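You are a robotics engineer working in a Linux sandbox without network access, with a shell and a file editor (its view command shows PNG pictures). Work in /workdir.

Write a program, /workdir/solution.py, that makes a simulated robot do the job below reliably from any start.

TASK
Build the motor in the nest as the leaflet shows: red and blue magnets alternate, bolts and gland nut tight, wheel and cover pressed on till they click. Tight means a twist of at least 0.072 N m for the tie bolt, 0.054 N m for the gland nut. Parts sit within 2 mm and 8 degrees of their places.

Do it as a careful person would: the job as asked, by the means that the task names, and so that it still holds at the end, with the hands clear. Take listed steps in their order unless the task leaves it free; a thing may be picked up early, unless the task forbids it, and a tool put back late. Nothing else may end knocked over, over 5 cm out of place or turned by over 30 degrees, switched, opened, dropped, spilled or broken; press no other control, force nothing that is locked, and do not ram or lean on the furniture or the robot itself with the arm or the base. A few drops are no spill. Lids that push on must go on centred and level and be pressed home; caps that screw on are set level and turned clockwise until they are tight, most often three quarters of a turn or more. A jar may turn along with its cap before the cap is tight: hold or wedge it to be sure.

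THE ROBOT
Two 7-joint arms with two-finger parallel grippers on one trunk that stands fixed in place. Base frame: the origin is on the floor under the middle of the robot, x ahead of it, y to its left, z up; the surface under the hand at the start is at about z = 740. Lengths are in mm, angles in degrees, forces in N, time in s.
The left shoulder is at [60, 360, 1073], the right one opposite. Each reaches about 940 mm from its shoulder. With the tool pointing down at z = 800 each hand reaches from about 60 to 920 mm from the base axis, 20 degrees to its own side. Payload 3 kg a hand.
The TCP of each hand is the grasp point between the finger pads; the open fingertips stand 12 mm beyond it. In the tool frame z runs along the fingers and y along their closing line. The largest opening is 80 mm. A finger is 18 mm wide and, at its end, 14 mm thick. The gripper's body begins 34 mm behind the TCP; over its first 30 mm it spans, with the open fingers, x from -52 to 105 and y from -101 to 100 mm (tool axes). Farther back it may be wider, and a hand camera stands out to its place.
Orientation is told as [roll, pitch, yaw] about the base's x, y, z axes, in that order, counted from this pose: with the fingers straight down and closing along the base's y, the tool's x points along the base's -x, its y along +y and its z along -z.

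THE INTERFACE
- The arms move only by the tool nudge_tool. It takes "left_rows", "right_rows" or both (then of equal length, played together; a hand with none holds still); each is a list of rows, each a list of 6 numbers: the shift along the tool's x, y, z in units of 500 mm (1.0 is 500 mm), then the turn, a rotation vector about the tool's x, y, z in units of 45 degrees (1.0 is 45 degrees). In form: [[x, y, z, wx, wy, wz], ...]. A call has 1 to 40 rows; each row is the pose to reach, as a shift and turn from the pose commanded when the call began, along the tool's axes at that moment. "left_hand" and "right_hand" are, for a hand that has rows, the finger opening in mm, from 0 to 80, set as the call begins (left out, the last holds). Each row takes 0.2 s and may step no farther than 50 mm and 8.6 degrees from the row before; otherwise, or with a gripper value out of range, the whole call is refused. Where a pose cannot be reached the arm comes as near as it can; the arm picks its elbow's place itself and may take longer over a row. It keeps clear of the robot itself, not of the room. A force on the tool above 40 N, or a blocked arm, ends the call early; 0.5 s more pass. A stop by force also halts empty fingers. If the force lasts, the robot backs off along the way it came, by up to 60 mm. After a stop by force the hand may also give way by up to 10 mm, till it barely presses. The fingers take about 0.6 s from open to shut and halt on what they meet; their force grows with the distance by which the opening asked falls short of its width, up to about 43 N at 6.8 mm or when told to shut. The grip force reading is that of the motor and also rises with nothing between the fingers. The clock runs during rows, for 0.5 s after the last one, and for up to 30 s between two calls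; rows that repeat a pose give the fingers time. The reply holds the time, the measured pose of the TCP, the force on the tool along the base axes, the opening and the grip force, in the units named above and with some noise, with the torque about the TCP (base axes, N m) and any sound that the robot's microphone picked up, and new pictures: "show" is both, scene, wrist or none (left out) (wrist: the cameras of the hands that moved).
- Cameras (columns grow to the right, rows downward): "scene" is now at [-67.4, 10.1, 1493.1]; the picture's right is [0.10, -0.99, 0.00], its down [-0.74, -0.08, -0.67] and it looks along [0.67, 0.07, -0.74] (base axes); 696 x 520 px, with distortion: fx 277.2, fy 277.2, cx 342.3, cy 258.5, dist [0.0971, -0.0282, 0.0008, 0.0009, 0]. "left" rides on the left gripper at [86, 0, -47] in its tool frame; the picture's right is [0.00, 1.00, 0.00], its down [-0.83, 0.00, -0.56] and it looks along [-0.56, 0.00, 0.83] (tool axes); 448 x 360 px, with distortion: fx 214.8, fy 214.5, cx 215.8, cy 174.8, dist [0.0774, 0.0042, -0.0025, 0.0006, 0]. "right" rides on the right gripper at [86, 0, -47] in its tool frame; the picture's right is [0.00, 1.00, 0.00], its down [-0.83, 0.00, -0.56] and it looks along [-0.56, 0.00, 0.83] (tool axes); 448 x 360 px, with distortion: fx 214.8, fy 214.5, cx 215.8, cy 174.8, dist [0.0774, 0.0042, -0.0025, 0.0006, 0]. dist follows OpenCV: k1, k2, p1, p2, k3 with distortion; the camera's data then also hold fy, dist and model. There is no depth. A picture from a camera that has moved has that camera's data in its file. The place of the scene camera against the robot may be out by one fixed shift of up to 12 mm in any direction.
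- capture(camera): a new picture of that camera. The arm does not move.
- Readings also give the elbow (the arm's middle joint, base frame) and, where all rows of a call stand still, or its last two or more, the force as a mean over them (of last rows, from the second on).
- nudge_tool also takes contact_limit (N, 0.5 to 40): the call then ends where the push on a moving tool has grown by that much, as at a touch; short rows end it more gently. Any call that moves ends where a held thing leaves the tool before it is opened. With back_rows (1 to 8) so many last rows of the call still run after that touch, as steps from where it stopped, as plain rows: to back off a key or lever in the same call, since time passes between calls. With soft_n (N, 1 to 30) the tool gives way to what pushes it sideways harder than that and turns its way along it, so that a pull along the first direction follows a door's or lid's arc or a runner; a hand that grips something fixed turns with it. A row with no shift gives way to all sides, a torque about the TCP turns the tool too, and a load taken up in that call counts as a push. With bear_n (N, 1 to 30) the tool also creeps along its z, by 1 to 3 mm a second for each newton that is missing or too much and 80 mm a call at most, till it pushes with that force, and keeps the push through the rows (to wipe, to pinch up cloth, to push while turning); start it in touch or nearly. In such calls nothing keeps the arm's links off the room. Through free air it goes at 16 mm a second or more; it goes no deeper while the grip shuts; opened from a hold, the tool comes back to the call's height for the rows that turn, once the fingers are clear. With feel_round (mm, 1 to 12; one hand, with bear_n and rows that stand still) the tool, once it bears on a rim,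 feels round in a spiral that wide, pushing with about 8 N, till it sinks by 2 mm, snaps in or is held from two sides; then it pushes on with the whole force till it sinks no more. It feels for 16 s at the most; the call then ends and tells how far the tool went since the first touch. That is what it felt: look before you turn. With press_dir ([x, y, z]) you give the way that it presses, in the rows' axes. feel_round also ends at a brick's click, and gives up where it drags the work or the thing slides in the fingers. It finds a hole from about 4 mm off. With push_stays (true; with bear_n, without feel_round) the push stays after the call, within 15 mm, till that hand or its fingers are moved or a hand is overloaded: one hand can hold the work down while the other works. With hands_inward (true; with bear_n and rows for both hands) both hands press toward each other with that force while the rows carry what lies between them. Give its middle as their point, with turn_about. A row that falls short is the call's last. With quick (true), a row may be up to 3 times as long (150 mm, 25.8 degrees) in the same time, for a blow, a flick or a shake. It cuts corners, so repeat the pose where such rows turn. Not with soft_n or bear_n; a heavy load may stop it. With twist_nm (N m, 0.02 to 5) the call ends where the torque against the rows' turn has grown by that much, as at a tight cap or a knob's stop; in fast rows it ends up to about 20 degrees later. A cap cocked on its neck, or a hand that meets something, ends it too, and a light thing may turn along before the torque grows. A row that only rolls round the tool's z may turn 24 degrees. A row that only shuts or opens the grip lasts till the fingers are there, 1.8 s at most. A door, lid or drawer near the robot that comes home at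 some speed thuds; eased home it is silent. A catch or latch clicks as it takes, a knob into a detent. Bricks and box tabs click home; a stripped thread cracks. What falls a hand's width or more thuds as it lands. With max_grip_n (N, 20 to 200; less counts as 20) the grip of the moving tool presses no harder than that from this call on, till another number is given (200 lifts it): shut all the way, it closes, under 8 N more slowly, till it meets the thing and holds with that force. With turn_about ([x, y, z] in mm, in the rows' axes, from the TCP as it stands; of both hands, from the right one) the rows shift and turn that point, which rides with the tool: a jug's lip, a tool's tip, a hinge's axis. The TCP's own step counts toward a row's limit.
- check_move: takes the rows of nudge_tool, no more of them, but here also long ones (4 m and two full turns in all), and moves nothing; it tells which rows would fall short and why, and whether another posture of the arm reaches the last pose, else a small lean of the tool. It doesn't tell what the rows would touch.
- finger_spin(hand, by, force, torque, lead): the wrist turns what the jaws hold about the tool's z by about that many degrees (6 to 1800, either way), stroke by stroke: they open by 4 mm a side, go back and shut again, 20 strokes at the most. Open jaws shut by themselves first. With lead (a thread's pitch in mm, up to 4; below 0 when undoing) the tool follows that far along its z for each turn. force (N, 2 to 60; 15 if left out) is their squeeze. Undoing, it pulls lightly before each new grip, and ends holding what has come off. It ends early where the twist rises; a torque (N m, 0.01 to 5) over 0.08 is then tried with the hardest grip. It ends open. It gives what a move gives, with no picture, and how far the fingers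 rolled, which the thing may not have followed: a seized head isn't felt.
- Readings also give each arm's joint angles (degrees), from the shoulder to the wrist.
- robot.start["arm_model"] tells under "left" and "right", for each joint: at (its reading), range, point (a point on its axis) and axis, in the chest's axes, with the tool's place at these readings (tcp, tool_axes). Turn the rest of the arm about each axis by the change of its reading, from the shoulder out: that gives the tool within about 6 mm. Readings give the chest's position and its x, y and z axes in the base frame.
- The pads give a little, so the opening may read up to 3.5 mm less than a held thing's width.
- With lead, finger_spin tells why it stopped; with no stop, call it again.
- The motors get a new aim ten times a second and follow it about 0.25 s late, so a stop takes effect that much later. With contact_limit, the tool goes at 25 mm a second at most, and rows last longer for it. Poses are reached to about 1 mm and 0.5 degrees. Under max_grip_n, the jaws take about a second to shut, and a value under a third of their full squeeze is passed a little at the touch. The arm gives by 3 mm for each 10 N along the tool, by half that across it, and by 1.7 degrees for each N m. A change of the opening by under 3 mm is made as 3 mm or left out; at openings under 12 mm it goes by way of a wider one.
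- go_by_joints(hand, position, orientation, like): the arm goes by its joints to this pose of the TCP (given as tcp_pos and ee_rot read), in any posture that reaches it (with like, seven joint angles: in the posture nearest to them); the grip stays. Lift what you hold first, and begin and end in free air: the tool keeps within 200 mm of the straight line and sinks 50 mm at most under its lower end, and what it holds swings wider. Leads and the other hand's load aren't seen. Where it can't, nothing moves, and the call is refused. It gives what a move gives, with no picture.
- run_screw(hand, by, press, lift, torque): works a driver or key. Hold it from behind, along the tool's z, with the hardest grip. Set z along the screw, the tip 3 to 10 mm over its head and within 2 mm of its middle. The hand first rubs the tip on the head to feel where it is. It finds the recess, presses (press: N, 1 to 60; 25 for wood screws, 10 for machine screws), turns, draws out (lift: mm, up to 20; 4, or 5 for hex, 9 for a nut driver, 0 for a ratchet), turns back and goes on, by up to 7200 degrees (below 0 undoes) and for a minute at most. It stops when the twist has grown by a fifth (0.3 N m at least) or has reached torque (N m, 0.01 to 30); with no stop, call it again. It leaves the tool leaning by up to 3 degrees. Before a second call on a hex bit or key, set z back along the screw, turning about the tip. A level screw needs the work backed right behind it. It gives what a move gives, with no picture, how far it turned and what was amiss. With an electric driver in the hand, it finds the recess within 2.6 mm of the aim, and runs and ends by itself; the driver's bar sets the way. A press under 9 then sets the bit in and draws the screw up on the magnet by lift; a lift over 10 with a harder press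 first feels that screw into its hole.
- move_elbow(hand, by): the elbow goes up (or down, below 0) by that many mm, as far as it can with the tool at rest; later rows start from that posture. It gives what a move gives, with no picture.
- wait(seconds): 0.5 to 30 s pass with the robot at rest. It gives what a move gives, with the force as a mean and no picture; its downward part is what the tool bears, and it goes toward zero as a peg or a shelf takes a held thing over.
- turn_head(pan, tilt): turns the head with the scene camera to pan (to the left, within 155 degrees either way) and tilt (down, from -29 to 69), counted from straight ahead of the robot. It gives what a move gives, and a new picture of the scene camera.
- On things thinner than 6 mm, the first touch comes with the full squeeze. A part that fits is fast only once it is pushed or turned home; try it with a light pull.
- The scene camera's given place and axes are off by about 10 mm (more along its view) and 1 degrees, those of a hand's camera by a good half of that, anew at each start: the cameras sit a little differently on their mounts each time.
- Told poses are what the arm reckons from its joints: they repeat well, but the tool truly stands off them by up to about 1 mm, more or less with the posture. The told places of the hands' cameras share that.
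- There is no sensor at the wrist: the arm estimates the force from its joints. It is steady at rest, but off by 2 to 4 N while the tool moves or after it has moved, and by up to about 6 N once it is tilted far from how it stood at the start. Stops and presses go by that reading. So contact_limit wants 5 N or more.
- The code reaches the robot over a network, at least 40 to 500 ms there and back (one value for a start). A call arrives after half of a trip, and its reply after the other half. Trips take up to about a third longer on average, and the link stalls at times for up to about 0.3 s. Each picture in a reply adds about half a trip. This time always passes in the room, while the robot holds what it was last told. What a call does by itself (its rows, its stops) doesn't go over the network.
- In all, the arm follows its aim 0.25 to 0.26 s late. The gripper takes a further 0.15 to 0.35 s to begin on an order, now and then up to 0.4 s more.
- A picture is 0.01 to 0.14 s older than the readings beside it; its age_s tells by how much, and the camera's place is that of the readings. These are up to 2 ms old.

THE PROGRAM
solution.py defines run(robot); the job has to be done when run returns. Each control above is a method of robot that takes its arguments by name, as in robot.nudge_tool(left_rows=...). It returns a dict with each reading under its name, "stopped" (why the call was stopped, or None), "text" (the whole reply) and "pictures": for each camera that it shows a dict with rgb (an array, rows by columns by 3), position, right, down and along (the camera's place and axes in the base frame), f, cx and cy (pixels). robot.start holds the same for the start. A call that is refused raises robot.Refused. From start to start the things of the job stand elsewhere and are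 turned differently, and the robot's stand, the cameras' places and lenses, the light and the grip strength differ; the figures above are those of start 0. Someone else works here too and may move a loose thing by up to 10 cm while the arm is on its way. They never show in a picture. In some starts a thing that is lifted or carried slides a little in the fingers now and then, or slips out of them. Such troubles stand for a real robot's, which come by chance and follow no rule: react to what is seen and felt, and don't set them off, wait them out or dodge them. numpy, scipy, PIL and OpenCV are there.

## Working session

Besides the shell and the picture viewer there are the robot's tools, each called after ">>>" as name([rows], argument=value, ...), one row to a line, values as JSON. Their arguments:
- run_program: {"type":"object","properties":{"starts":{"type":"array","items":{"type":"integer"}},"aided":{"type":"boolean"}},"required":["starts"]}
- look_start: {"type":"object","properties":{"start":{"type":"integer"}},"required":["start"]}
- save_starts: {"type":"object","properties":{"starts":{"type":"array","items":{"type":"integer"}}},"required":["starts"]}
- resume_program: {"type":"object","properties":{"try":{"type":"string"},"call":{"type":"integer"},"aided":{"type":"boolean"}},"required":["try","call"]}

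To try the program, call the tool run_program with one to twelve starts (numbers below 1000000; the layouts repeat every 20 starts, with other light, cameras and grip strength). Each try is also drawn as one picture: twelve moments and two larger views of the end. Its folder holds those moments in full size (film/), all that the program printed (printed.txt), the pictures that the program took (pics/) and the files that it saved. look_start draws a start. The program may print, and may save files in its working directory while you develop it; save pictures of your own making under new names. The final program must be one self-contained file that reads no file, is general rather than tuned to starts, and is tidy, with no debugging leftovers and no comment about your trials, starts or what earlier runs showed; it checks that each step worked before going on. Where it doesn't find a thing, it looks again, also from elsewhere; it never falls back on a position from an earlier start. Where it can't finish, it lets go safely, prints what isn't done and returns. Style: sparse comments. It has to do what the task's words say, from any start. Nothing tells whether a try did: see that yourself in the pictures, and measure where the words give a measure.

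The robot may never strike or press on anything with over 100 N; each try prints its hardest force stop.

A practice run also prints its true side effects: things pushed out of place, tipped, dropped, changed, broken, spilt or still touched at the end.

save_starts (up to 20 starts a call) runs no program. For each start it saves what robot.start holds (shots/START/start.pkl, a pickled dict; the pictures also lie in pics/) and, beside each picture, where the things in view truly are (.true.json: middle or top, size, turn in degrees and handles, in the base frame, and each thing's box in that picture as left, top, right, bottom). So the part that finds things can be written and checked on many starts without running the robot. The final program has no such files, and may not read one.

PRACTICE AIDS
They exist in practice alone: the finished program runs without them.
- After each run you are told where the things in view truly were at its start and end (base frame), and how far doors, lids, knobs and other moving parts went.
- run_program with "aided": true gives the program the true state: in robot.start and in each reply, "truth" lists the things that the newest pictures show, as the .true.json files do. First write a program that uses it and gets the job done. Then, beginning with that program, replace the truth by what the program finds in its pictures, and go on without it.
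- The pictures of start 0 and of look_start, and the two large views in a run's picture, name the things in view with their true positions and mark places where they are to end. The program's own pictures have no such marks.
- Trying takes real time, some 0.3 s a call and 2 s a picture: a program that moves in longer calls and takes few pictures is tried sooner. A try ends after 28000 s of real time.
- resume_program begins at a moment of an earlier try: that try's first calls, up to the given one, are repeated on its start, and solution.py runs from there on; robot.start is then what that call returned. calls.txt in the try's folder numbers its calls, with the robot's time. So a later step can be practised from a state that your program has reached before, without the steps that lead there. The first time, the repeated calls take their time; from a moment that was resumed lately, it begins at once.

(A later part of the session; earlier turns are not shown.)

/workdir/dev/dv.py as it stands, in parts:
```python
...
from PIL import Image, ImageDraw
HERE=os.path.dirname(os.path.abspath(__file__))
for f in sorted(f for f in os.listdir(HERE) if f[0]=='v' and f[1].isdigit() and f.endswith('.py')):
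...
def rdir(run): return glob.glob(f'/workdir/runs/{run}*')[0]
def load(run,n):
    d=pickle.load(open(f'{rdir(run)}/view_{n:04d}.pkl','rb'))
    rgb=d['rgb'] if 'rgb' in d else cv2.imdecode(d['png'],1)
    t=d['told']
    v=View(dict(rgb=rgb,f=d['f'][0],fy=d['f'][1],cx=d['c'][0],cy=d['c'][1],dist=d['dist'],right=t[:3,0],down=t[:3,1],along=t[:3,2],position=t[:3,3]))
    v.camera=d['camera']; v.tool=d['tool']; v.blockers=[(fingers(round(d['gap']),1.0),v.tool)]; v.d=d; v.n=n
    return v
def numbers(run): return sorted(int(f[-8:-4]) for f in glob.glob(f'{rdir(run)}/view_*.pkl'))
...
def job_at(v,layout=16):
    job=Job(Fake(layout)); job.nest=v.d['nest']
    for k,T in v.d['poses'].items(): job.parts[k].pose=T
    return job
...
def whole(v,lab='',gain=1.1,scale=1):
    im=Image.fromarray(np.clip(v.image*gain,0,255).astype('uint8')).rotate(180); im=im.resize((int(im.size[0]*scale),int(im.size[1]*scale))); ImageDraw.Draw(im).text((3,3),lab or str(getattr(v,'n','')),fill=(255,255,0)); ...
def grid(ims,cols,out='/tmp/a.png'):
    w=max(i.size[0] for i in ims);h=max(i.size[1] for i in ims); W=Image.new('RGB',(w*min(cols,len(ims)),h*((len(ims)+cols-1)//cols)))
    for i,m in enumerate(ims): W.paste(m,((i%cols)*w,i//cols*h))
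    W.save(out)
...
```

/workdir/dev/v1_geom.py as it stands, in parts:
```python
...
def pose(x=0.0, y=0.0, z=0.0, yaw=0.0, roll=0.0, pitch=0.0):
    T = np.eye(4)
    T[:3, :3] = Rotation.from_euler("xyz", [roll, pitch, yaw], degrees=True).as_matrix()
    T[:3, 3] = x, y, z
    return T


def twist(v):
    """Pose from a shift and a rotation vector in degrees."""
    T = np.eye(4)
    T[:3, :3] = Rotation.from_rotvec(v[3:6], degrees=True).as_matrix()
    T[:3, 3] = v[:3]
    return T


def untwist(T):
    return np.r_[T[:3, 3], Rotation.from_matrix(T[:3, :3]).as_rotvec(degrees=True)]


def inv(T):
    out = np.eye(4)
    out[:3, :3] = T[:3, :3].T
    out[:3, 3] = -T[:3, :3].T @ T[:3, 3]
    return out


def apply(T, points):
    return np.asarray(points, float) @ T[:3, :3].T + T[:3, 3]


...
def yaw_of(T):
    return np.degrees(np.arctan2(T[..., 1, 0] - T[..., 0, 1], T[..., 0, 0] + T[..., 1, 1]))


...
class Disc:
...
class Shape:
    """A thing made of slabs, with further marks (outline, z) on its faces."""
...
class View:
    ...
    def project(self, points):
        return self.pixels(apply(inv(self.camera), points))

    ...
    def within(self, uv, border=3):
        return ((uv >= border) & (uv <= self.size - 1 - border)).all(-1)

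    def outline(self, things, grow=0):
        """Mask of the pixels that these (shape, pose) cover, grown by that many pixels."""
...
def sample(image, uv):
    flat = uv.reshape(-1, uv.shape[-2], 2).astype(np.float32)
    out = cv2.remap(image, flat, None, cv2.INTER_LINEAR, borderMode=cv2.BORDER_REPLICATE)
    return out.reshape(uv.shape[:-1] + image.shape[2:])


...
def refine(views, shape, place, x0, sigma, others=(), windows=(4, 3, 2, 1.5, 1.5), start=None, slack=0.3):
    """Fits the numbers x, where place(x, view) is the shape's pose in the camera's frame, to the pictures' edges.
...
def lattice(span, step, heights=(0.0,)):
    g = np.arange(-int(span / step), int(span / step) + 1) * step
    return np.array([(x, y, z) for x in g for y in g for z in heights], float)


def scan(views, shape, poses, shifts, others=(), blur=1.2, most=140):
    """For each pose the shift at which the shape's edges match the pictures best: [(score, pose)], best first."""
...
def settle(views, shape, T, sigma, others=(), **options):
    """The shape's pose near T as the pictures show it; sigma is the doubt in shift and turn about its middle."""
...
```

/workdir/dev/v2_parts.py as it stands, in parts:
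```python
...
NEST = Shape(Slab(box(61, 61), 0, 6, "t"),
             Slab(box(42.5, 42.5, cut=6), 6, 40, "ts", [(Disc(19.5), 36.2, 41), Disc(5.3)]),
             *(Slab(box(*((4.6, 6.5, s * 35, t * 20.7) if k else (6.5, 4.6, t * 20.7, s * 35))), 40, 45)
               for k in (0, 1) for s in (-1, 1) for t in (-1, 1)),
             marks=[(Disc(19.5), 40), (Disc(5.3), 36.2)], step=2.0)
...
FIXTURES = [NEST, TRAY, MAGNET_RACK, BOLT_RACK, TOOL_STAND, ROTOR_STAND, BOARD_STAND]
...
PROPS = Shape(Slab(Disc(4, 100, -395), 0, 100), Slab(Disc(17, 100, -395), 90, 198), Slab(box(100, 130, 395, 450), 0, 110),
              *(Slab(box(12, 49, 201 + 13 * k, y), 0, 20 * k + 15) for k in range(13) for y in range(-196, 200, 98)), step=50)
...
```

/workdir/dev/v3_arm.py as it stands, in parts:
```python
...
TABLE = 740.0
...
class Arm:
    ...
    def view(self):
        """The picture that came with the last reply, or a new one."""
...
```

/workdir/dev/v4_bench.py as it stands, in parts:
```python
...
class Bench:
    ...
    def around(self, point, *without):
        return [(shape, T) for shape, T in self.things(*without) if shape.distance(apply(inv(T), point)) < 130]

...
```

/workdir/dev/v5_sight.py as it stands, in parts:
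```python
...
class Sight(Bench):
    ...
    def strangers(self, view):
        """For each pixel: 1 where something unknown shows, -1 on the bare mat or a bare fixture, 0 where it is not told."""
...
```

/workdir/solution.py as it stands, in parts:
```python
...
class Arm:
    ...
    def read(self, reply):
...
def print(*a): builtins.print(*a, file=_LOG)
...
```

View /workdir/start0/pics/000_scene.png

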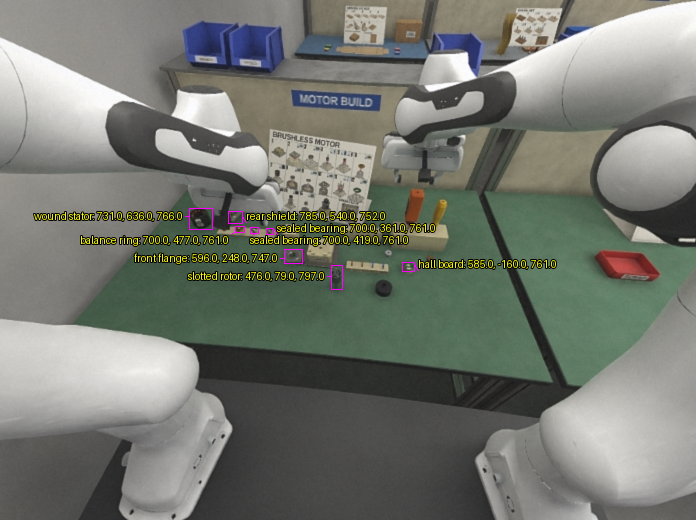

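```bash
cd /workdir/dev; cat > /tmp/s1.py <<'E'
exec(open('/workdir/dev/dv.py').read().replace("os.path.dirname(os.path.abspath(__file__))","'/workdir/dev'"))
run='024_start200'
ns=[18,19,20,21,22,24,38,39,40,41,42,44]
grid([whole(load(run,n)) for n in ns],4)
E
python3 /tmp/s1.py; sed -i "s#HERE=os.path.dirname(os.path.abspath(__file__))#HERE='/workdir/dev'#" dv.py; tail -40 ../runs/024_start200/solution.py; python3 -c "
import pickle
t=pickle.load(open('../runs/024_start200/truth.pkl','rb'))
for k,v in t.items(): print(k,v)
" | cut -c1-250 | head -8
```

```text
def settle(views, shape, T, *a, **k):
    fit = _settle(views, shape, T, *a, **k); LAST[:] = [fit]; return fit
LAST = []
@after(Sight, 'calibrate')
def _(job, f, arm): print('calibrated', arm.side, f.x, round(f.score, 2), 'bias', arm.bias)
@after(Sight, 'confirm')
def _(job, ok, part, views, span): print(f'   confirm v{views[-1].n}', ok, round(LAST[0].score, 2), LAST[0].x, fmt(LAST[0].pose), tt(job, part.name, apply(LAST[0].pose, part.shape.middle), rel=np.array([0, 0, 740])))
@after(Sight, 'check_grasp')
def _(job, f, arm, view): print(f'   in hand v{view.n}', round(f.score, 2), f.x, 'load', fmt(inv(job.nest) @ arm.load), tt(job, arm.part.name, apply(arm.load, arm.part.shape.middle)), 'j3', arm.joints[2])
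@after(Hands, 'close_on')
def _(job, r, arm, part, grasp, hold): print('   gripped', arm.side, fmt(grasp), 'lean', round(lean(arm.tool)), 'gap', arm.gap, 'j', arm.joints)
@after(Job, 'lower')
def _(job, h, arm, T, entry=0): print(f'   lowered to {h:.1f}', fmt(inv(job.nest) @ arm.load), 'force', arm.force)
@after(Job, 'inspect')
def _(job, f, arm, part): print('   inspect', round(f.score, 2), f.x, tt(job, part.name, part.middle), '| base', part.onto and fmt(inv(job.nest) @ job.parts[part.onto].pose))

N0=0
STATE=None
def run(robot):
  try:
    robot=Spy(robot,N0); job=JOB[0]=Job(robot)
    job.stand_back(); job.nest=job.find_nest(); print('nest',fmt(job.nest))
    views=[]
    for arm in job.arms:
        job.calibrate(arm); print('nest',fmt(job.nest)); views+=job.overview(arm)
    for k,p in job.parts.items():
        if p.home is not None: p.pose=job.nest@p.home
    snapshot(job,'overview')
    L=job.lumps(views,job.nest[:3,3],640,4,(3,9,16,26,40,56,72))
    for c in L[:12]: print('lump',len(c),c.mean(0).round(),np.ptp(c,axis=0))
    for arm in job.arms[::-1]:
        job.send_home(job.other(arm))
        for c in L[:8]:
            p=np.r_[c.mean(0)[:2],TABLE+15]
            if (p[1]>0)==(arm.sign>0):
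                T=job.viewpoint(arm,p,arm.bearing(pose(*p)),200,22)
                a=job.look(arm,T); b=job.look(arm,job.viewpoint(arm,p,job.sideways(arm,T),200,22)); print('close',p,a.n,b.n)
    snapshot(job,'end')
    pickle.dump(robot.truth,open('truth.pkl','wb'))
  except Exception as e: traceback.print_exc(file=_LOG); say('ERR',e)
front flange {'name': 'front flange', 'centre': [596.0, 248.0, 747.0], 'size': [60.0, 60.0, 14.0], 'yaw': -81.0, 'tilt': 0, 'foot_top_z': [740.0, 753.0]}
wound stator {'name': 'wound stator', 'centre': [731.0, 636.0, 766.0], 'size': [60.0, 64.0, 52.0], 'yaw': -71.0, 'tilt': 0, 'foot_top_z': [740.0, 792.0]}
rear shield {'name': 'rear shield', 'centre': [785.0, 540.0, 752.0], 'size': [60.0, 60.0, 24.0], 'yaw': 77.0, 'tilt': 0, 'foot_top_z': [740.0, 763.0]}
slotted rotor {'name': 'slotted rotor', 'centre': [476.0, 78.0, 797.0], 'size': [33.0, 33.0, 115.0], 'yaw': -7.0, 'tilt': 0, 'foot_top_z': [740.0, 855.0]}
sealed bearing {'name': 'sealed bearing', 'centre': [700.0, 419.0, 761.0], 'size': [26.0, 26.0, 8.0], 'yaw': -90.0, 'tilt': 0, 'foot_top_z': [757.0, 765.0]}
balance ring {'name': 'balance ring', 'centre': [700.0, 477.0, 761.0], 'size': [32.0, 32.0, 8.0], 'yaw': -90.0, 'tilt': 0, 'foot_top_z': [757.0, 765.0]}
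preload washer {'name': 'preload washer', 'centre': [700.0, 535.0, 758.0], 'size': [24.0, 23.0, 2.0], 'yaw': -90.0, 'tilt': 0, 'foot_top_z': [757.0, 759.0]}
red magnet {'name': 'red magnet', 'centre': [570.0, -2.0, 759.0], 'size': [4.0, 12.0, 30.0], 'yaw': -90.0, 'tilt': 0, 'foot_top_z': [744.0, 773.0]}
```

View /tmp/a.png

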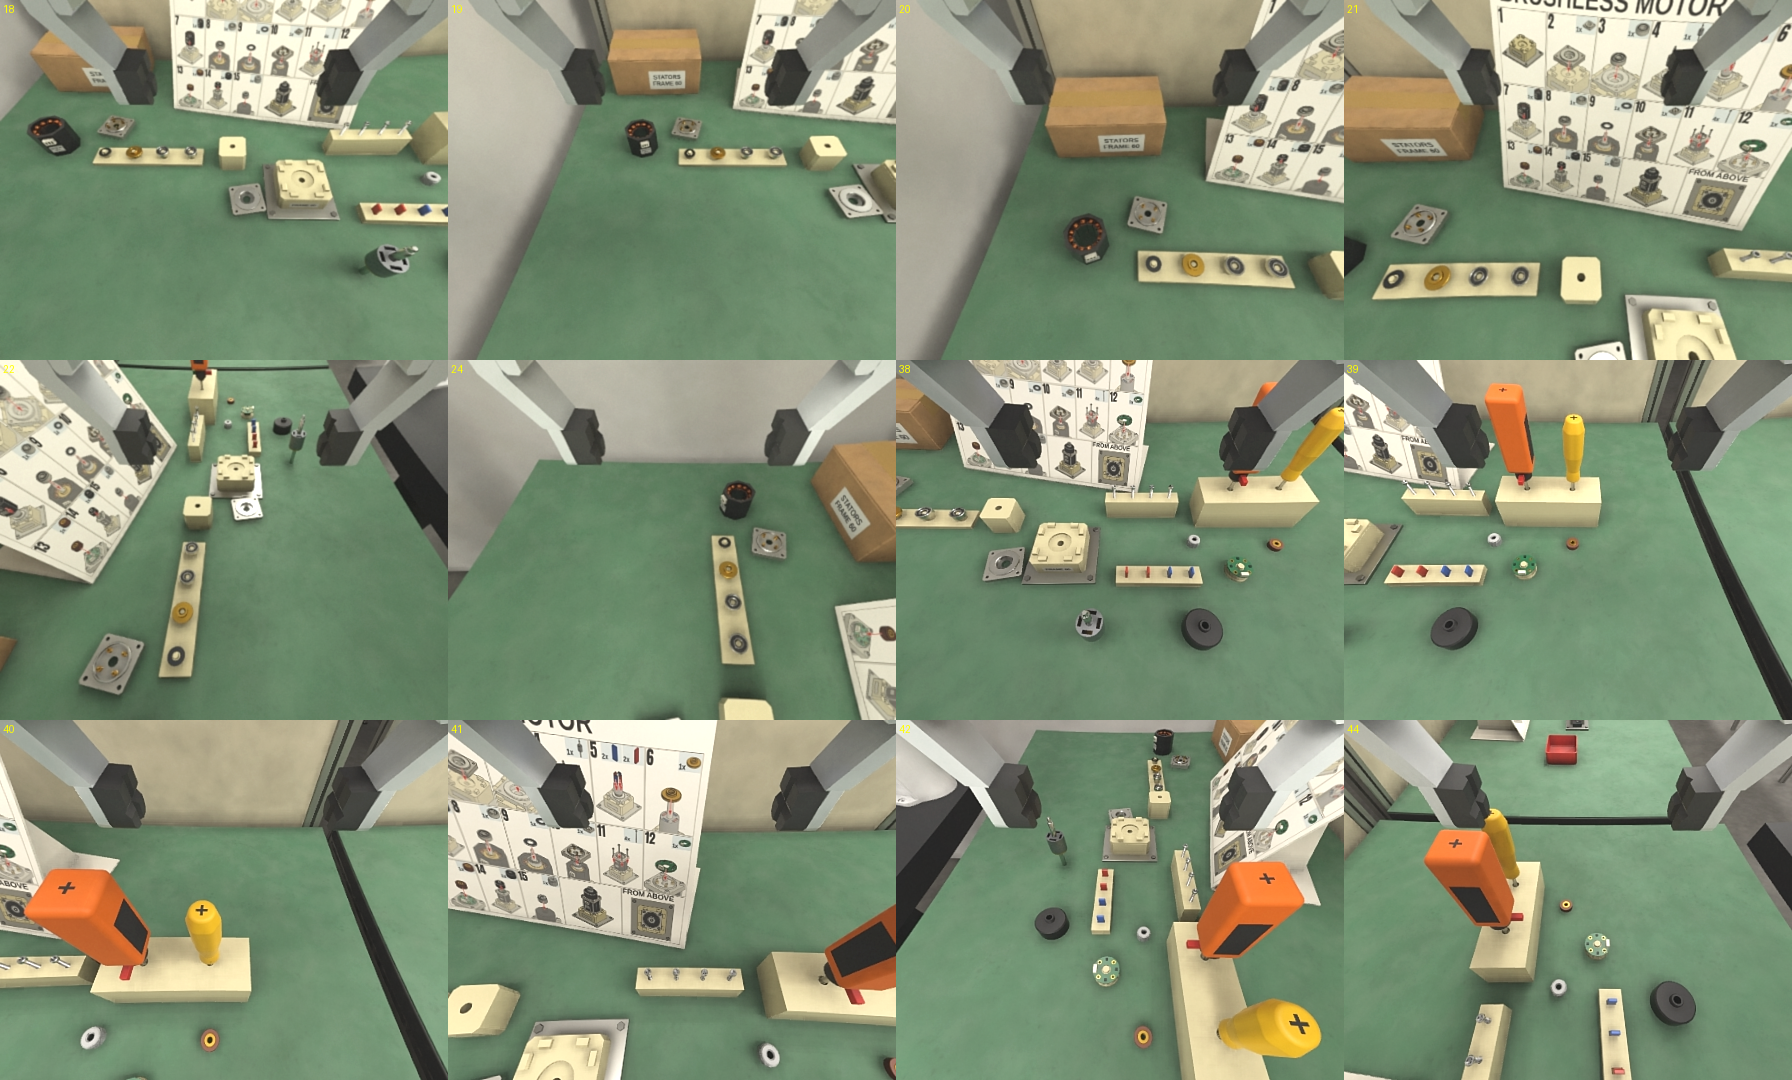

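```bash
cd /workdir/dev; cat >> dv.py <<'E'
LOOSE=('flange','stator','shield','rotor','wheel','cover','gland nut')
LAY=pickle.load(open(HERE+'/layouts.pkl','rb')); NESTS=pickle.load(open(HERE+'/nests.pkl','rb'))
def true_pose(layout,name):
    x,y,z,a=LAY[layout][name.split()[-1]]; return pose(x,y,z,a+(90 if name=='stator' else 0))
def survey_runs(): return [os.path.basename(d) for d in sorted(glob.glob('/workdir/runs/02[45]_*'))]
def survey_data(run):
    L=open(rdir(run)+'/log.txt').read().splitlines()
    close=[(np.array([float(x) for x in l[l.index('[')+1:l.index(']')].split()]),[int(x) for x in l[l.index(']')+1:].split()]) for l in L if l.startswith('close')]
    ns=numbers(run); return ns[8:14]+ns[22:28],close
E
cat > /tmp/s2.py <<'E'
exec(open('/workdir/dev/dv.py').read())
import sys
def sil(job,views,masks,shape,T):
    a=b=c=d=0
    for v,m in zip(views,masks):
        o=v.outline([(shape,T)]); inner=cv2.erode(o.astype(np.uint8),np.ones((3,3)))>0
        ring=v.outline([(shape,T)],7)&~v.outline([(shape,T)],2)
        a+=(m[inner]==1).sum(); b+=(m[inner]!=0).sum(); c+=(m[ring]==1).sum(); d+=(m[ring]!=0).sum()
    return a/max(b,1),c/max(d,1)
for run in survey_runs()[int(sys.argv[1])::int(sys.argv[2])]:
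    lay=int(run[-3:])%20; ov,close=survey_data(run)
    job=job_at(load(run,close[0][1][0]),lay)
    print(run)
    for p,ns in close:
        views=[load(run,n) for n in ns]; masks=[job.strangers(v) for v in views]
        tr=min(LOOSE,key=lambda k:np.hypot(*(true_pose(lay,k)[:2,3]-p[:2]))); e=np.hypot(*(true_pose(lay,tr)[:2,3]-p[:2]))
        out=[];t0=time.time()
        others=job.around(p)
        for k in LOOSE:
            part=job.parts[k]
            T=scan(views,part.shape,[pose(*p[:2],TABLE,a) for a in range(0,min(part.period,90) or 1,10)],lattice(12,1.5),others)[0][1]
            f=settle(views,part.shape,T,(1.5,1.5,1.5,.5,.5,4),others,windows=(3,2,1.5,1.5))
            s=sil(job,views,masks,part.shape,f.pose)
            out.append(f"{'*' if k==tr and e<25 else ' '}{f.score:.2f}/{s[0]:.2f}/{s[1]:.2f}")
        print(f'{tr if e<25 else "-":9s} e{min(e,99):2.0f}',' '.join(out),f'{time.time()-t0:.1f}s')
E
python3 /tmp/s2.py 0 5
```

```text
024_start200
cover     e 1  0.20/0.71/0.00  0.17/0.50/0.00  0.22/0.69/0.00  0.15/0.57/0.24  0.25/1.00/0.84 *0.79/0.98/0.00  0.17/0.96/0.55 0.5s
wheel     e 3  0.12/0.17/0.00  0.09/0.13/0.00  0.13/0.17/0.00  0.10/0.23/0.03 *0.86/1.00/0.00  0.13/0.25/0.00  0.72/1.00/0.00 0.5s
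gland nut e 1  0.10/0.14/0.00  0.05/0.11/0.00  0.09/0.15/0.00  0.14/0.22/0.03  0.66/1.00/0.00  0.14/0.22/0.00 *0.77/1.00/0.00 0.5s
stator    e 2  0.27/0.80/0.38 *0.73/0.88/0.01  0.28/0.83/0.33  0.30/0.86/0.53  0.22/0.83/0.86  0.35/0.90/0.59  0.28/1.00/0.80 0.4s
shield    e 4  0.66/1.00/0.00  0.19/0.71/0.05 *0.74/0.98/0.00  0.22/0.64/0.42  0.36/1.00/0.99  0.33/0.98/0.40  0.22/1.00/1.00 0.5s
flange    e 3 *0.84/0.99/0.00  0.26/0.76/0.06  0.80/0.97/0.00  0.18/0.52/0.54  0.48/0.90/1.00  0.32/0.97/0.42  0.50/0.91/1.00 0.5s
-         e99  0.20/0.56/0.15  0.21/0.72/0.11  0.19/0.53/0.14  0.24/1.00/0.73  0.32/1.00/0.66  0.19/0.93/0.15  0.29/1.00/0.71 0.4s
-         e99  0.14/0.21/0.12  0.20/0.36/0.13  0.15/0.20/0.12  0.20/0.27/0.22  0.12/0.02/0.32  0.16/0.22/0.17  0.10/0.04/0.31 0.5s
024_start205
cover     e 1  0.19/0.72/0.00  0.13/0.55/0.00  0.17/0.68/0.01  0.10/0.45/0.29  0.23/0.95/0.56 *0.71/0.97/0.00  0.19/0.96/0.57 0.4s
wheel     e 1  0.11/0.17/0.00  0.05/0.12/0.00  0.07/0.17/0.00  0.16/0.17/0.09 *0.81/1.00/0.00  0.11/0.24/0.00  0.66/1.00/0.00 0.5s
gland nut e 1  0.09/0.16/0.00  0.11/0.13/0.00  0.08/0.16/0.00  0.11/0.22/0.03  0.53/1.00/0.00  0.11/0.23/0.00 *0.76/1.00/0.00 0.6s
-         e99  0.10/0.07/0.00  0.16/0.06/0.00  0.12/0.17/0.00  0.15/0.08/0.06  0.29/0.94/0.07  0.15/0.20/0.00  0.26/1.00/0.08 0.5s
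stator    e 2  0.29/0.85/0.43 *0.72/0.91/0.01  0.31/0.84/0.40  0.27/0.87/0.61  0.22/0.98/0.83  0.33/0.94/0.60  0.35/1.00/0.91 0.5s
shield    e 4  0.66/1.00/0.00  0.19/0.71/0.08 *0.77/0.99/0.00  0.11/0.34/0.44  0.37/1.00/1.00  0.34/0.98/0.43  0.29/1.00/0.77 0.5s
flange    e 2 *0.87/0.98/0.00  0.19/0.69/0.05  0.83/0.96/0.00  0.18/0.67/0.47  0.55/0.84/1.00  0.27/0.93/0.41  0.51/0.85/1.00 0.5s
rotor     e 1  0.14/0.19/0.14  0.23/0.32/0.03  0.12/0.16/0.13 *0.71/0.69/0.00  0.18/0.22/0.29  0.11/0.16/0.20  0.18/0.19/0.29 0.5s
025_start210
-         e99  0.23/0.70/0.12  0.21/0.66/0.11  0.19/0.62/0.12  0.17/0.98/0.71  0.17/1.00/0.74  0.20/0.89/0.15  0.21/1.00/0.95 0.5s
cover     e 2  0.20/0.71/0.02  0.15/0.54/0.00  0.20/0.69/0.01  0.13/0.31/0.29  0.24/0.94/0.57 *0.69/0.98/0.00  0.19/0.95/0.57 0.5s
wheel     e 2  0.14/0.16/0.00  0.09/0.15/0.00  0.12/0.16/0.00  0.15/0.31/0.02 *0.75/1.00/0.00  0.15/0.24/0.00  0.69/1.00/0.00 0.5s
stator    e 3  0.25/0.88/0.43 *0.63/0.91/0.00  0.23/0.85/0.42  0.25/0.90/0.59  0.23/0.95/0.93  0.27/0.94/0.60  0.20/1.00/0.94 0.5s
shield    e 4  0.59/1.00/0.00  0.20/0.72/0.10 *0.66/0.98/0.00  0.14/0.49/0.53  0.23/1.00/1.00  0.29/0.97/0.45  0.22/1.00/1.00 0.5s
flange    e 3 *0.67/0.99/0.00  0.19/0.72/0.05  0.58/0.98/0.00  0.14/0.53/0.36  0.42/0.91/1.00  0.25/0.95/0.40  0.45/0.92/1.00 0.5s
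gland nut e 1  0.10/0.17/0.00  0.10/0.12/0.00  0.08/0.14/0.00  0.12/0.13/0.14  0.38/0.97/0.01  0.09/0.22/0.00 *0.62/1.00/0.00 0.5s
rotor     e 7  0.11/0.19/0.09  0.12/0.30/0.03  0.14/0.22/0.07 *0.63/0.64/0.00  0.13/0.03/0.16  0.11/0.21/0.13  0.13/0.03/0.16 0.5s
025_start215
flange    e 2 *0.85/0.99/0.00  0.23/0.70/0.06  0.81/0.98/0.00  0.19/0.59/0.49  0.53/0.89/1.00  0.28/0.97/0.41  0.47/0.89/1.00 0.6s
cover     e16  0.17/0.60/0.00  0.14/0.32/0.00  0.16/0.57/0.00  0.17/0.36/0.17  0.20/0.96/0.36 *0.72/0.98/0.00  0.22/0.91/0.41 0.5s
gland nut e 0  0.09/0.19/0.00  0.08/0.14/0.00  0.09/0.24/0.00  0.16/0.24/0.13  0.61/1.00/0.00  0.12/0.34/0.00 *0.80/1.00/0.00 0.5s
wheel     e 1  0.11/0.17/0.00  0.05/0.12/0.00  0.06/0.17/0.00  0.06/0.11/0.13 *0.82/1.00/0.00  0.09/0.24/0.00  0.68/1.00/0.00 0.4s
-         e99  0.18/1.00/0.93  0.13/1.00/1.00  0.19/1.00/0.92  0.18/1.00/1.00  0.11/1.00/1.00  0.15/1.00/1.00  0.15/1.00/1.00 0.4s
stator    e 1  0.24/0.85/0.40 *0.56/0.89/0.02  0.24/0.85/0.34  0.30/0.84/0.63  0.25/0.98/0.86  0.27/0.90/0.62  0.32/1.00/0.83 0.5s
shield    e 2  0.63/1.00/0.00  0.22/0.74/0.05 *0.72/0.98/0.00  0.20/0.74/0.43  0.31/0.99/1.00  0.34/0.99/0.51  0.22/0.99/1.00 0.5s
rotor     e 3  0.10/0.06/0.14  0.14/0.30/0.05  0.10/0.05/0.14 *0.63/0.69/0.00  0.21/0.27/0.31  0.12/0.21/0.17  0.19/0.29/0.32 0.5s
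```

```bash
cd /workdir/dev; cat > /tmp/s1.py <<'E'
exec(open('/workdir/dev/dv.py').read())
ims=[]
for run,k in (('024_start200',2),('024_start200',3),('024_start200',4),('024_start200',8),('024_start200',10),('025_start218',3)):
    ov,close=survey_data(run); v=load(run,ov[k]); job=job_at(load(run,close[0][1][0]))
    m=v.outline([(PROPS,job.nest)]).astype(np.uint8); e=m-cv2.erode(m,np.ones((3,3)))
    v.image[e>0]=(255,0,255); ims.append(whole(v,f'{run} {v.n}',scale=1.4))
grid(ims,3)
E
python3 /tmp/s1.py
```

```text
(no output)
```

View /tmp/a.png

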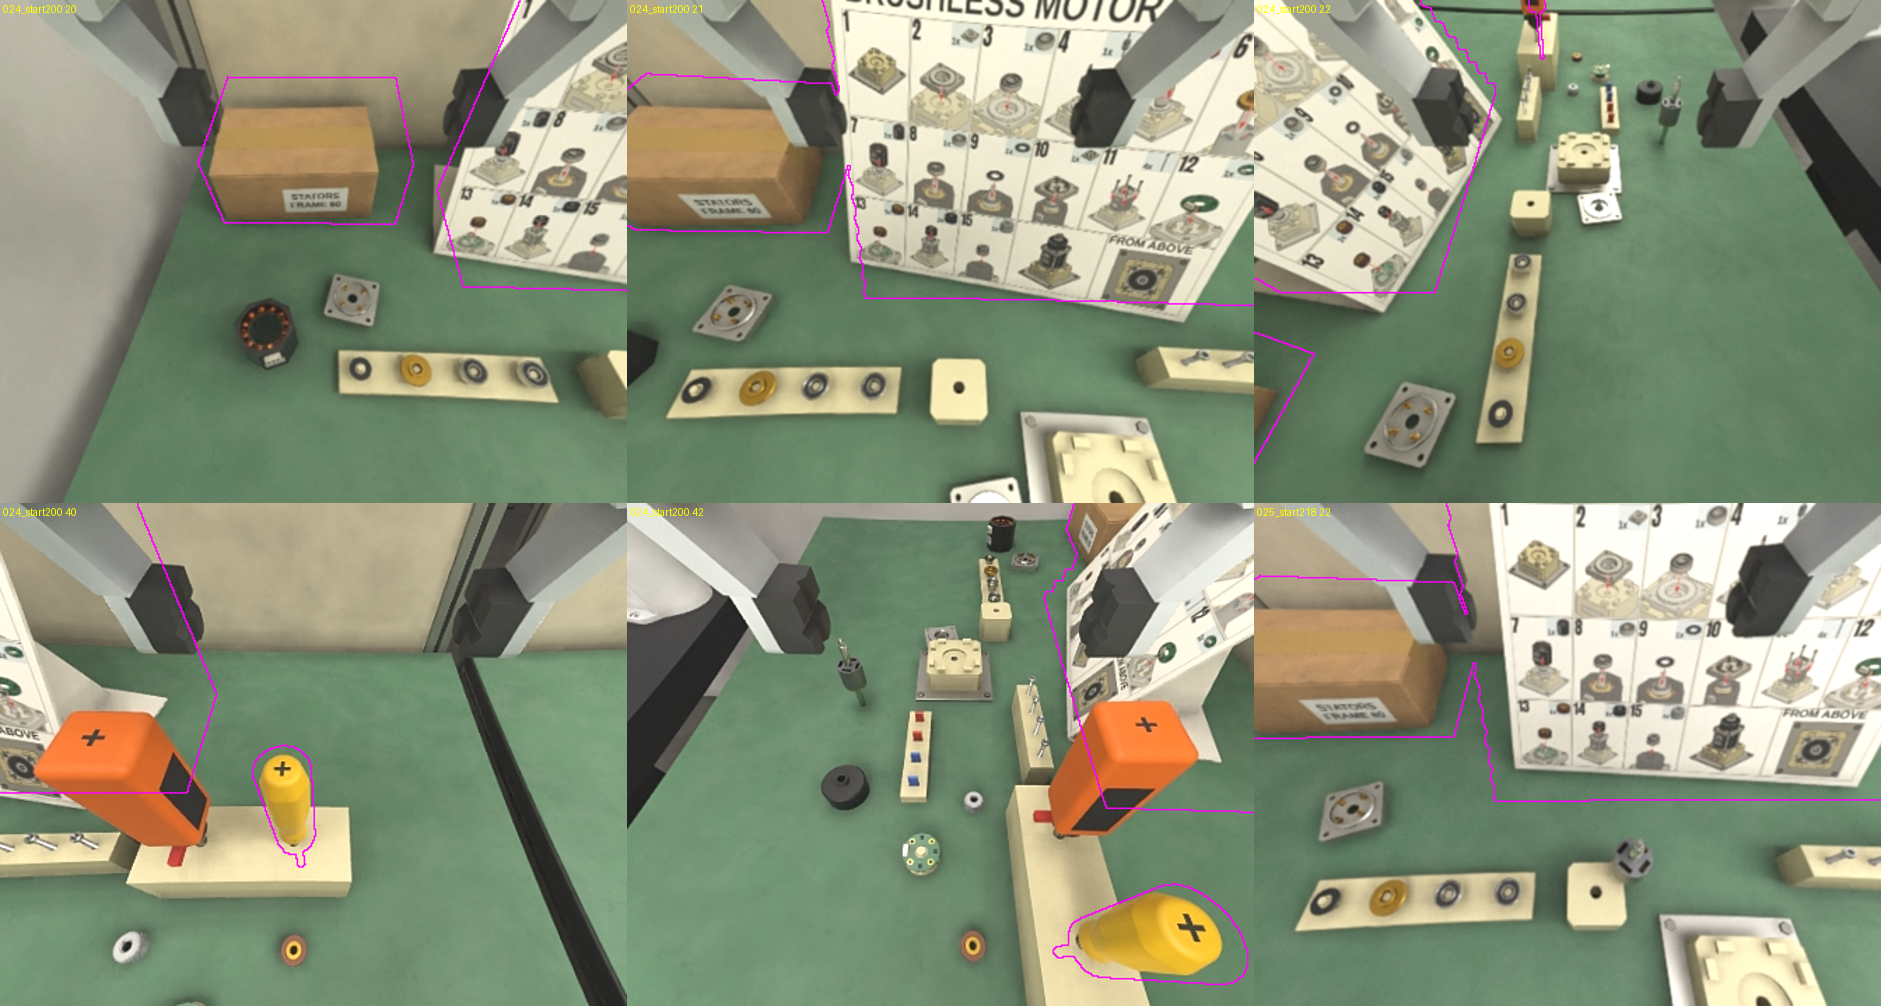

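```bash
cd /workdir/dev; cat > /tmp/s1.py <<'E'
exec(open('/workdir/dev/dv.py').read())
ims=[]
for run in survey_runs():
    ov,close=survey_data(run); views=[load(run,n) for n in ov]; job=job_at(load(run,close[0][1][0]))
    X,Y=np.meshgrid(np.arange(480,-300,-3.),np.arange(660,-660,-3.),indexing='ij')
    P=apply(job.nest,np.stack([X,Y,0*X],-1)); best=np.full(X.shape,9.); out=np.zeros(X.shape+(3,))
    for v in views:
        uv=v.project(P); ok=v.within(uv)&~(sample(v.outline(v.blockers,4).astype(np.float32),uv)>0)
        t=sample(v.tint,uv); d=np.linalg.norm(t-[-.25,-.2],axis=-1); d[~ok]=10
        k=d<best; best[k]=d[k]; out[k]=sample(v.image,uv)[k]
    im=Image.fromarray(out.astype('uint8')); d=ImageDraw.Draw(im)
    d.line([((660-245)/3,(480-190)/3),((660+245)/3,(480-190)/3)],fill=(255,0,255)); d.text((3,3),run[-3:],fill=(255,255,0)); ims.append(im)
grid(ims,4)
E
python3 /tmp/s1.py
```

```text
(no output)
```

View /tmp/a.png

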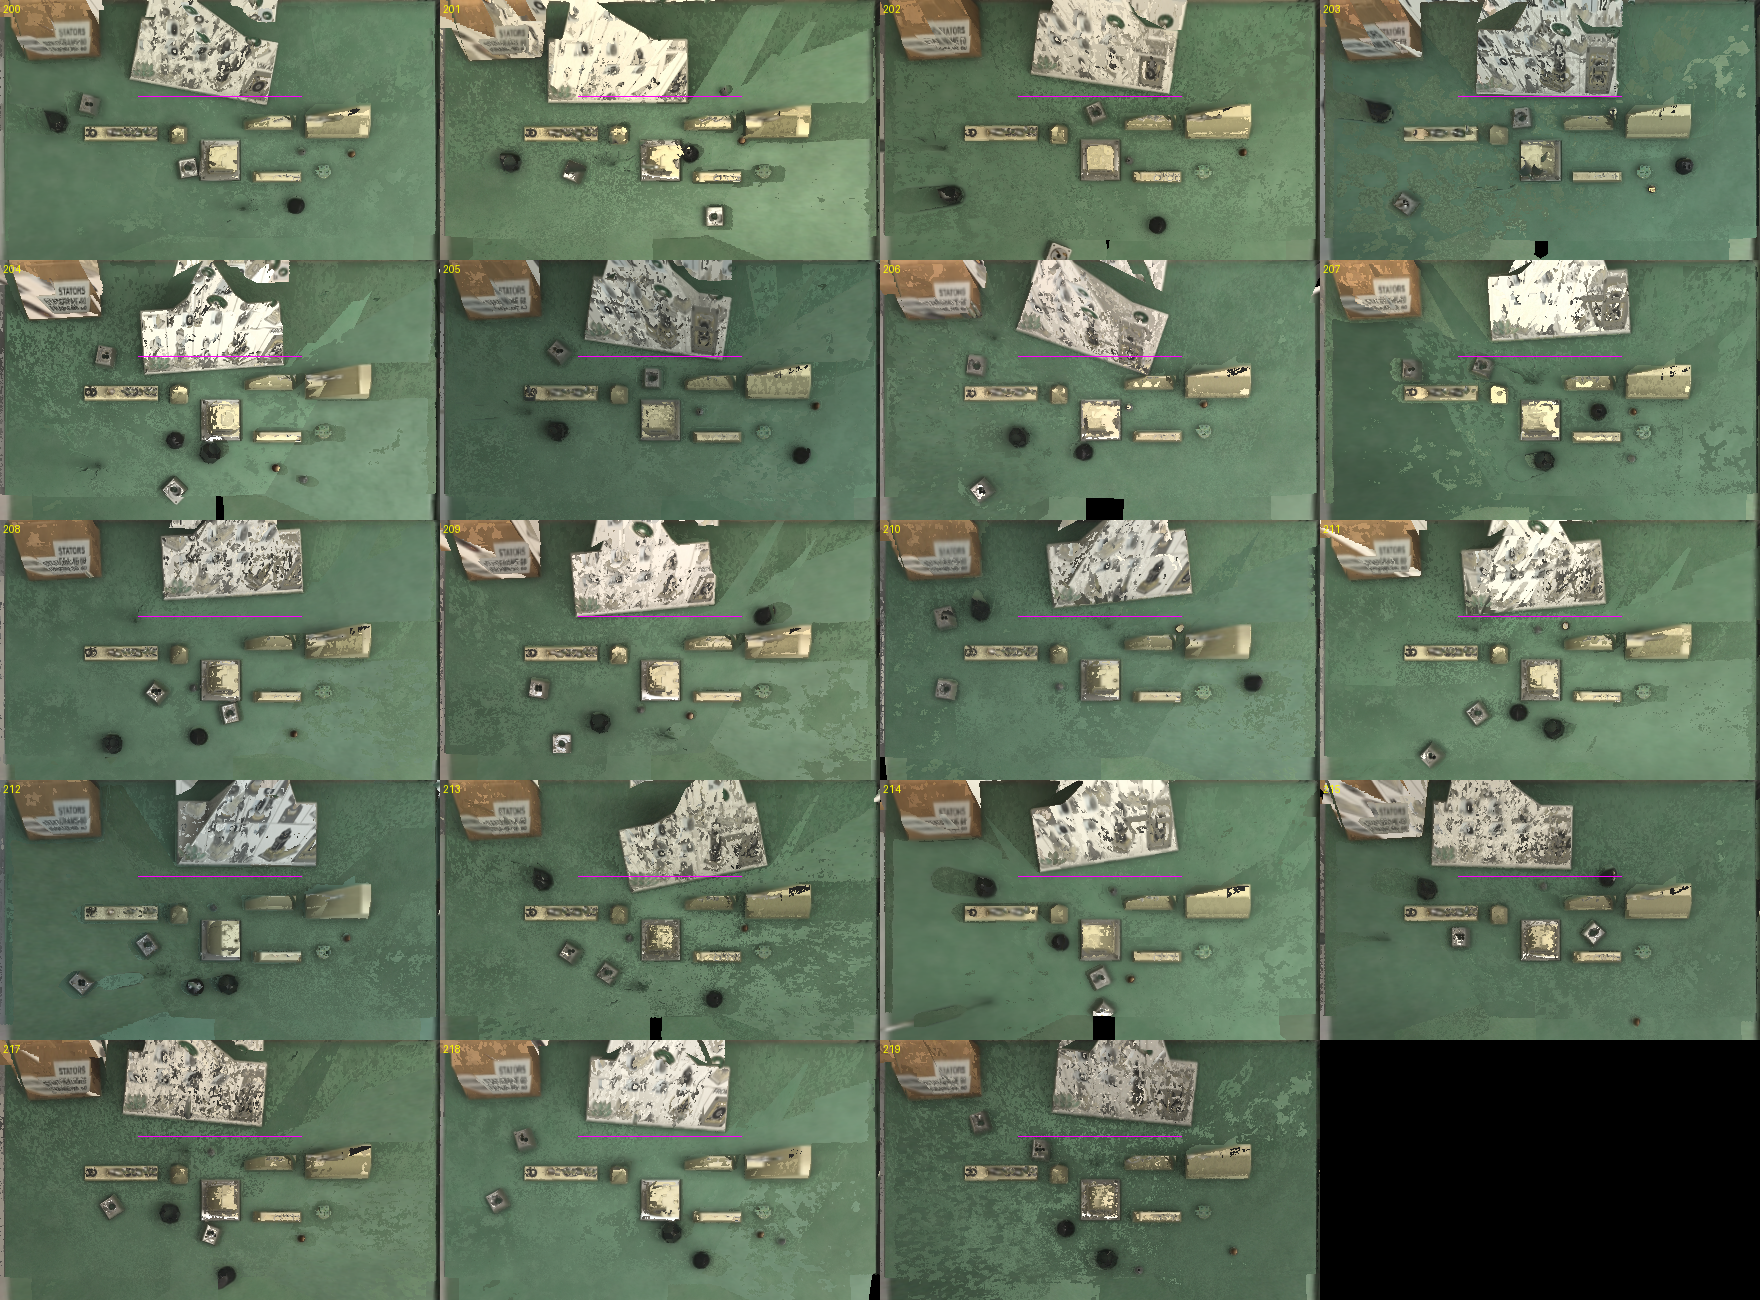

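```bash
cd /workdir/dev
cat > /tmp/s3.py <<'E'
exec(open('/workdir/dev/dv.py').read())
ALL=Shape(*(s for sh in FIXTURES for s in sh.slabs),marks=[(Disc(19.5), 40), (Disc(5.3), 36.2)], step=2.5)
for run in survey_runs()[::2]:
    lay=int(run[-3:])%20; ns=numbers(run); nest=load(run,ns[-1]).d['nest']; out=f'{run[-3:]} y{yaw_of(nest):+.2f}'
    for a,(cal,ov) in enumerate(((ns[:8],ns[8:14]),(ns[14:22],ns[22:28]))):
        C=[load(run,n) for n in cal]; O=[load(run,n) for n in ov]
        fix=inv(O[0].told)@O[0].camera
        # bring the calibration views into the same frame
        def place(x,view): return inv(view.told@twist(x[:6]))@pose(*x[10:13]*(view in C))@nest@pose(*x[6:10])
        for v in C: v.camera=v.told@fix
        x0=np.r_[untwist(fix),0,0,0,0,0,0,0]
        f=refine(C,NEST,place,x0,[1e-3]*10+[10]*3,(),(7,5,3,2,1.5))
        for v in C: v.told[:3,3]-=f.x[10:13]; v.camera=v.told@fix
        def place(x,view): return inv(view.told@twist(x[:6]))@nest@pose(*x[6:10])
        sigma=np.array([6, 6, 6, 0.8, 0.8, 0.8, 20, 20, 0.7, 3])/4
        for sh,V in ((NEST,C),(NEST,C+O),(ALL,C+O)):
            f=refine(V,sh,place,np.zeros(10),sigma,(),(3,2,1.5,1.5),x0[:10],.15)
            N=nest@pose(*f.x[6:]); out+=f' | {f.score:.2f} {N[0,3]-NESTS[lay][0]:+.1f} {N[1,3]-NESTS[lay][1]:+.1f} {N[2,3]-740:+.1f} y{yaw_of(N):+.2f}'
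        out+='\n           '
    print(out.rstrip())
E
time python3 /tmp/s3.py
```

```text
200 y-0.30 | 0.84 -0.7 +0.2 +0.0 y-0.31 | 0.84 -0.8 +0.3 -0.1 y+0.05 | 0.85 -0.7 +0.3 -0.1 y+0.03
            | 0.89 -0.7 +0.2 -0.1 y-0.16 | 0.86 -0.7 +0.2 -0.1 y-0.12 | 0.87 -0.7 +0.2 +0.0 y-0.10
202 y-0.00 | 0.88 -0.1 -0.3 +0.1 y+0.01 | 0.87 -0.2 -0.3 -0.1 y-0.06 | 0.89 -0.2 -0.3 -0.0 y+0.02
            | 0.83 -0.1 -0.3 -0.4 y-0.01 | 0.82 -0.1 -0.3 -0.4 y+0.02 | 0.85 -0.2 -0.2 -0.4 y+0.05
204 y-0.06 | 0.90 +0.3 -0.1 -0.1 y-0.06 | 0.89 +0.4 -0.1 -0.2 y-0.05 | 0.90 +0.4 -0.1 -0.2 y-0.00
            | 0.81 +0.3 -0.1 -0.3 y+0.10 | 0.80 +0.3 -0.1 -0.3 y+0.03 | 0.82 +0.3 -0.1 -0.3 y+0.05
206 y-0.35 | 0.85 -0.3 +0.4 -0.1 y-0.36 | 0.84 -0.2 +0.6 -0.2 y+0.07 | 0.87 -0.2 +0.6 -0.2 y+0.06
            | 0.83 -0.3 +0.4 -0.2 y-0.13 | 0.80 -0.2 +0.4 -0.3 y+0.04 | 0.81 -0.2 +0.5 -0.3 y+0.06
208 y-0.05 | 0.88 -0.5 -0.4 +0.1 y-0.05 | 0.87 -0.5 -0.4 +0.0 y-0.01 | 0.88 -0.5 -0.5 +0.0 y+0.07
            | 0.85 -0.5 -0.4 -0.5 y+0.28 | 0.84 -0.5 -0.5 -0.5 y+0.04 | 0.84 -0.5 -0.6 -0.5 y+0.05
210 y+0.10 | 0.80 -0.2 -0.7 -0.1 y+0.00 | 0.79 -0.2 -0.7 -0.2 y+0.03 | 0.83 -0.2 -0.7 -0.2 y+0.03
            | 0.84 -0.2 -0.7 -0.2 y-0.00 | 0.82 -0.1 -0.7 -0.2 y-0.03 | 0.84 -0.1 -0.7 -0.2 y-0.02
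212 y+0.03 | 0.85 +0.9 +1.0 +0.0 y+0.03 | 0.84 +1.0 +0.9 -0.0 y+0.13 | 0.87 +0.9 +0.9 +0.1 y+0.14
            | 0.84 +0.9 +0.9 -0.4 y+0.34 | 0.83 +0.9 +0.9 -0.4 y+0.02 | 0.85 +0.9 +0.9 -0.5 y+0.02
214 y-0.11 | 0.86 -0.2 -0.3 +0.0 y-0.11 | 0.85 -0.1 -0.3 -0.0 y+0.04 | 0.87 -0.1 -0.4 -0.0 y+0.06
            | 0.80 -0.2 -0.4 -0.4 y-0.19 | 0.79 -0.2 -0.3 -0.4 y-0.02 | 0.82 -0.2 -0.3 -0.5 y+0.03
217 y-0.06 | 0.87 +0.4 -0.2 -0.0 y+0.01 | 0.86 +0.5 -0.2 -0.0 y+0.02 | 0.89 +0.4 -0.2 -0.0 y+0.02
            | 0.85 +0.5 -0.2 -0.3 y+0.05 | 0.83 +0.5 -0.2 -0.3 y-0.02 | 0.85 +0.5 -0.2 -0.4 y-0.02
219 y+0.02 | 0.85 +0.1 +0.1 -0.0 y+0.03 | 0.85 +0.1 +0.1 -0.1 y+0.02 | 0.87 +0.1 +0.1 -0.1 y+0.02
            | 0.79 +0.1 +0.1 -0.2 y-0.07 | 0.78 +0.1 +0.1 -0.2 y-0.01 | 0.81 +0.2 +0.1 -0.2 y+0.00
real	0m21.244s
user	0m40.458s
sys	0m0.096s
```

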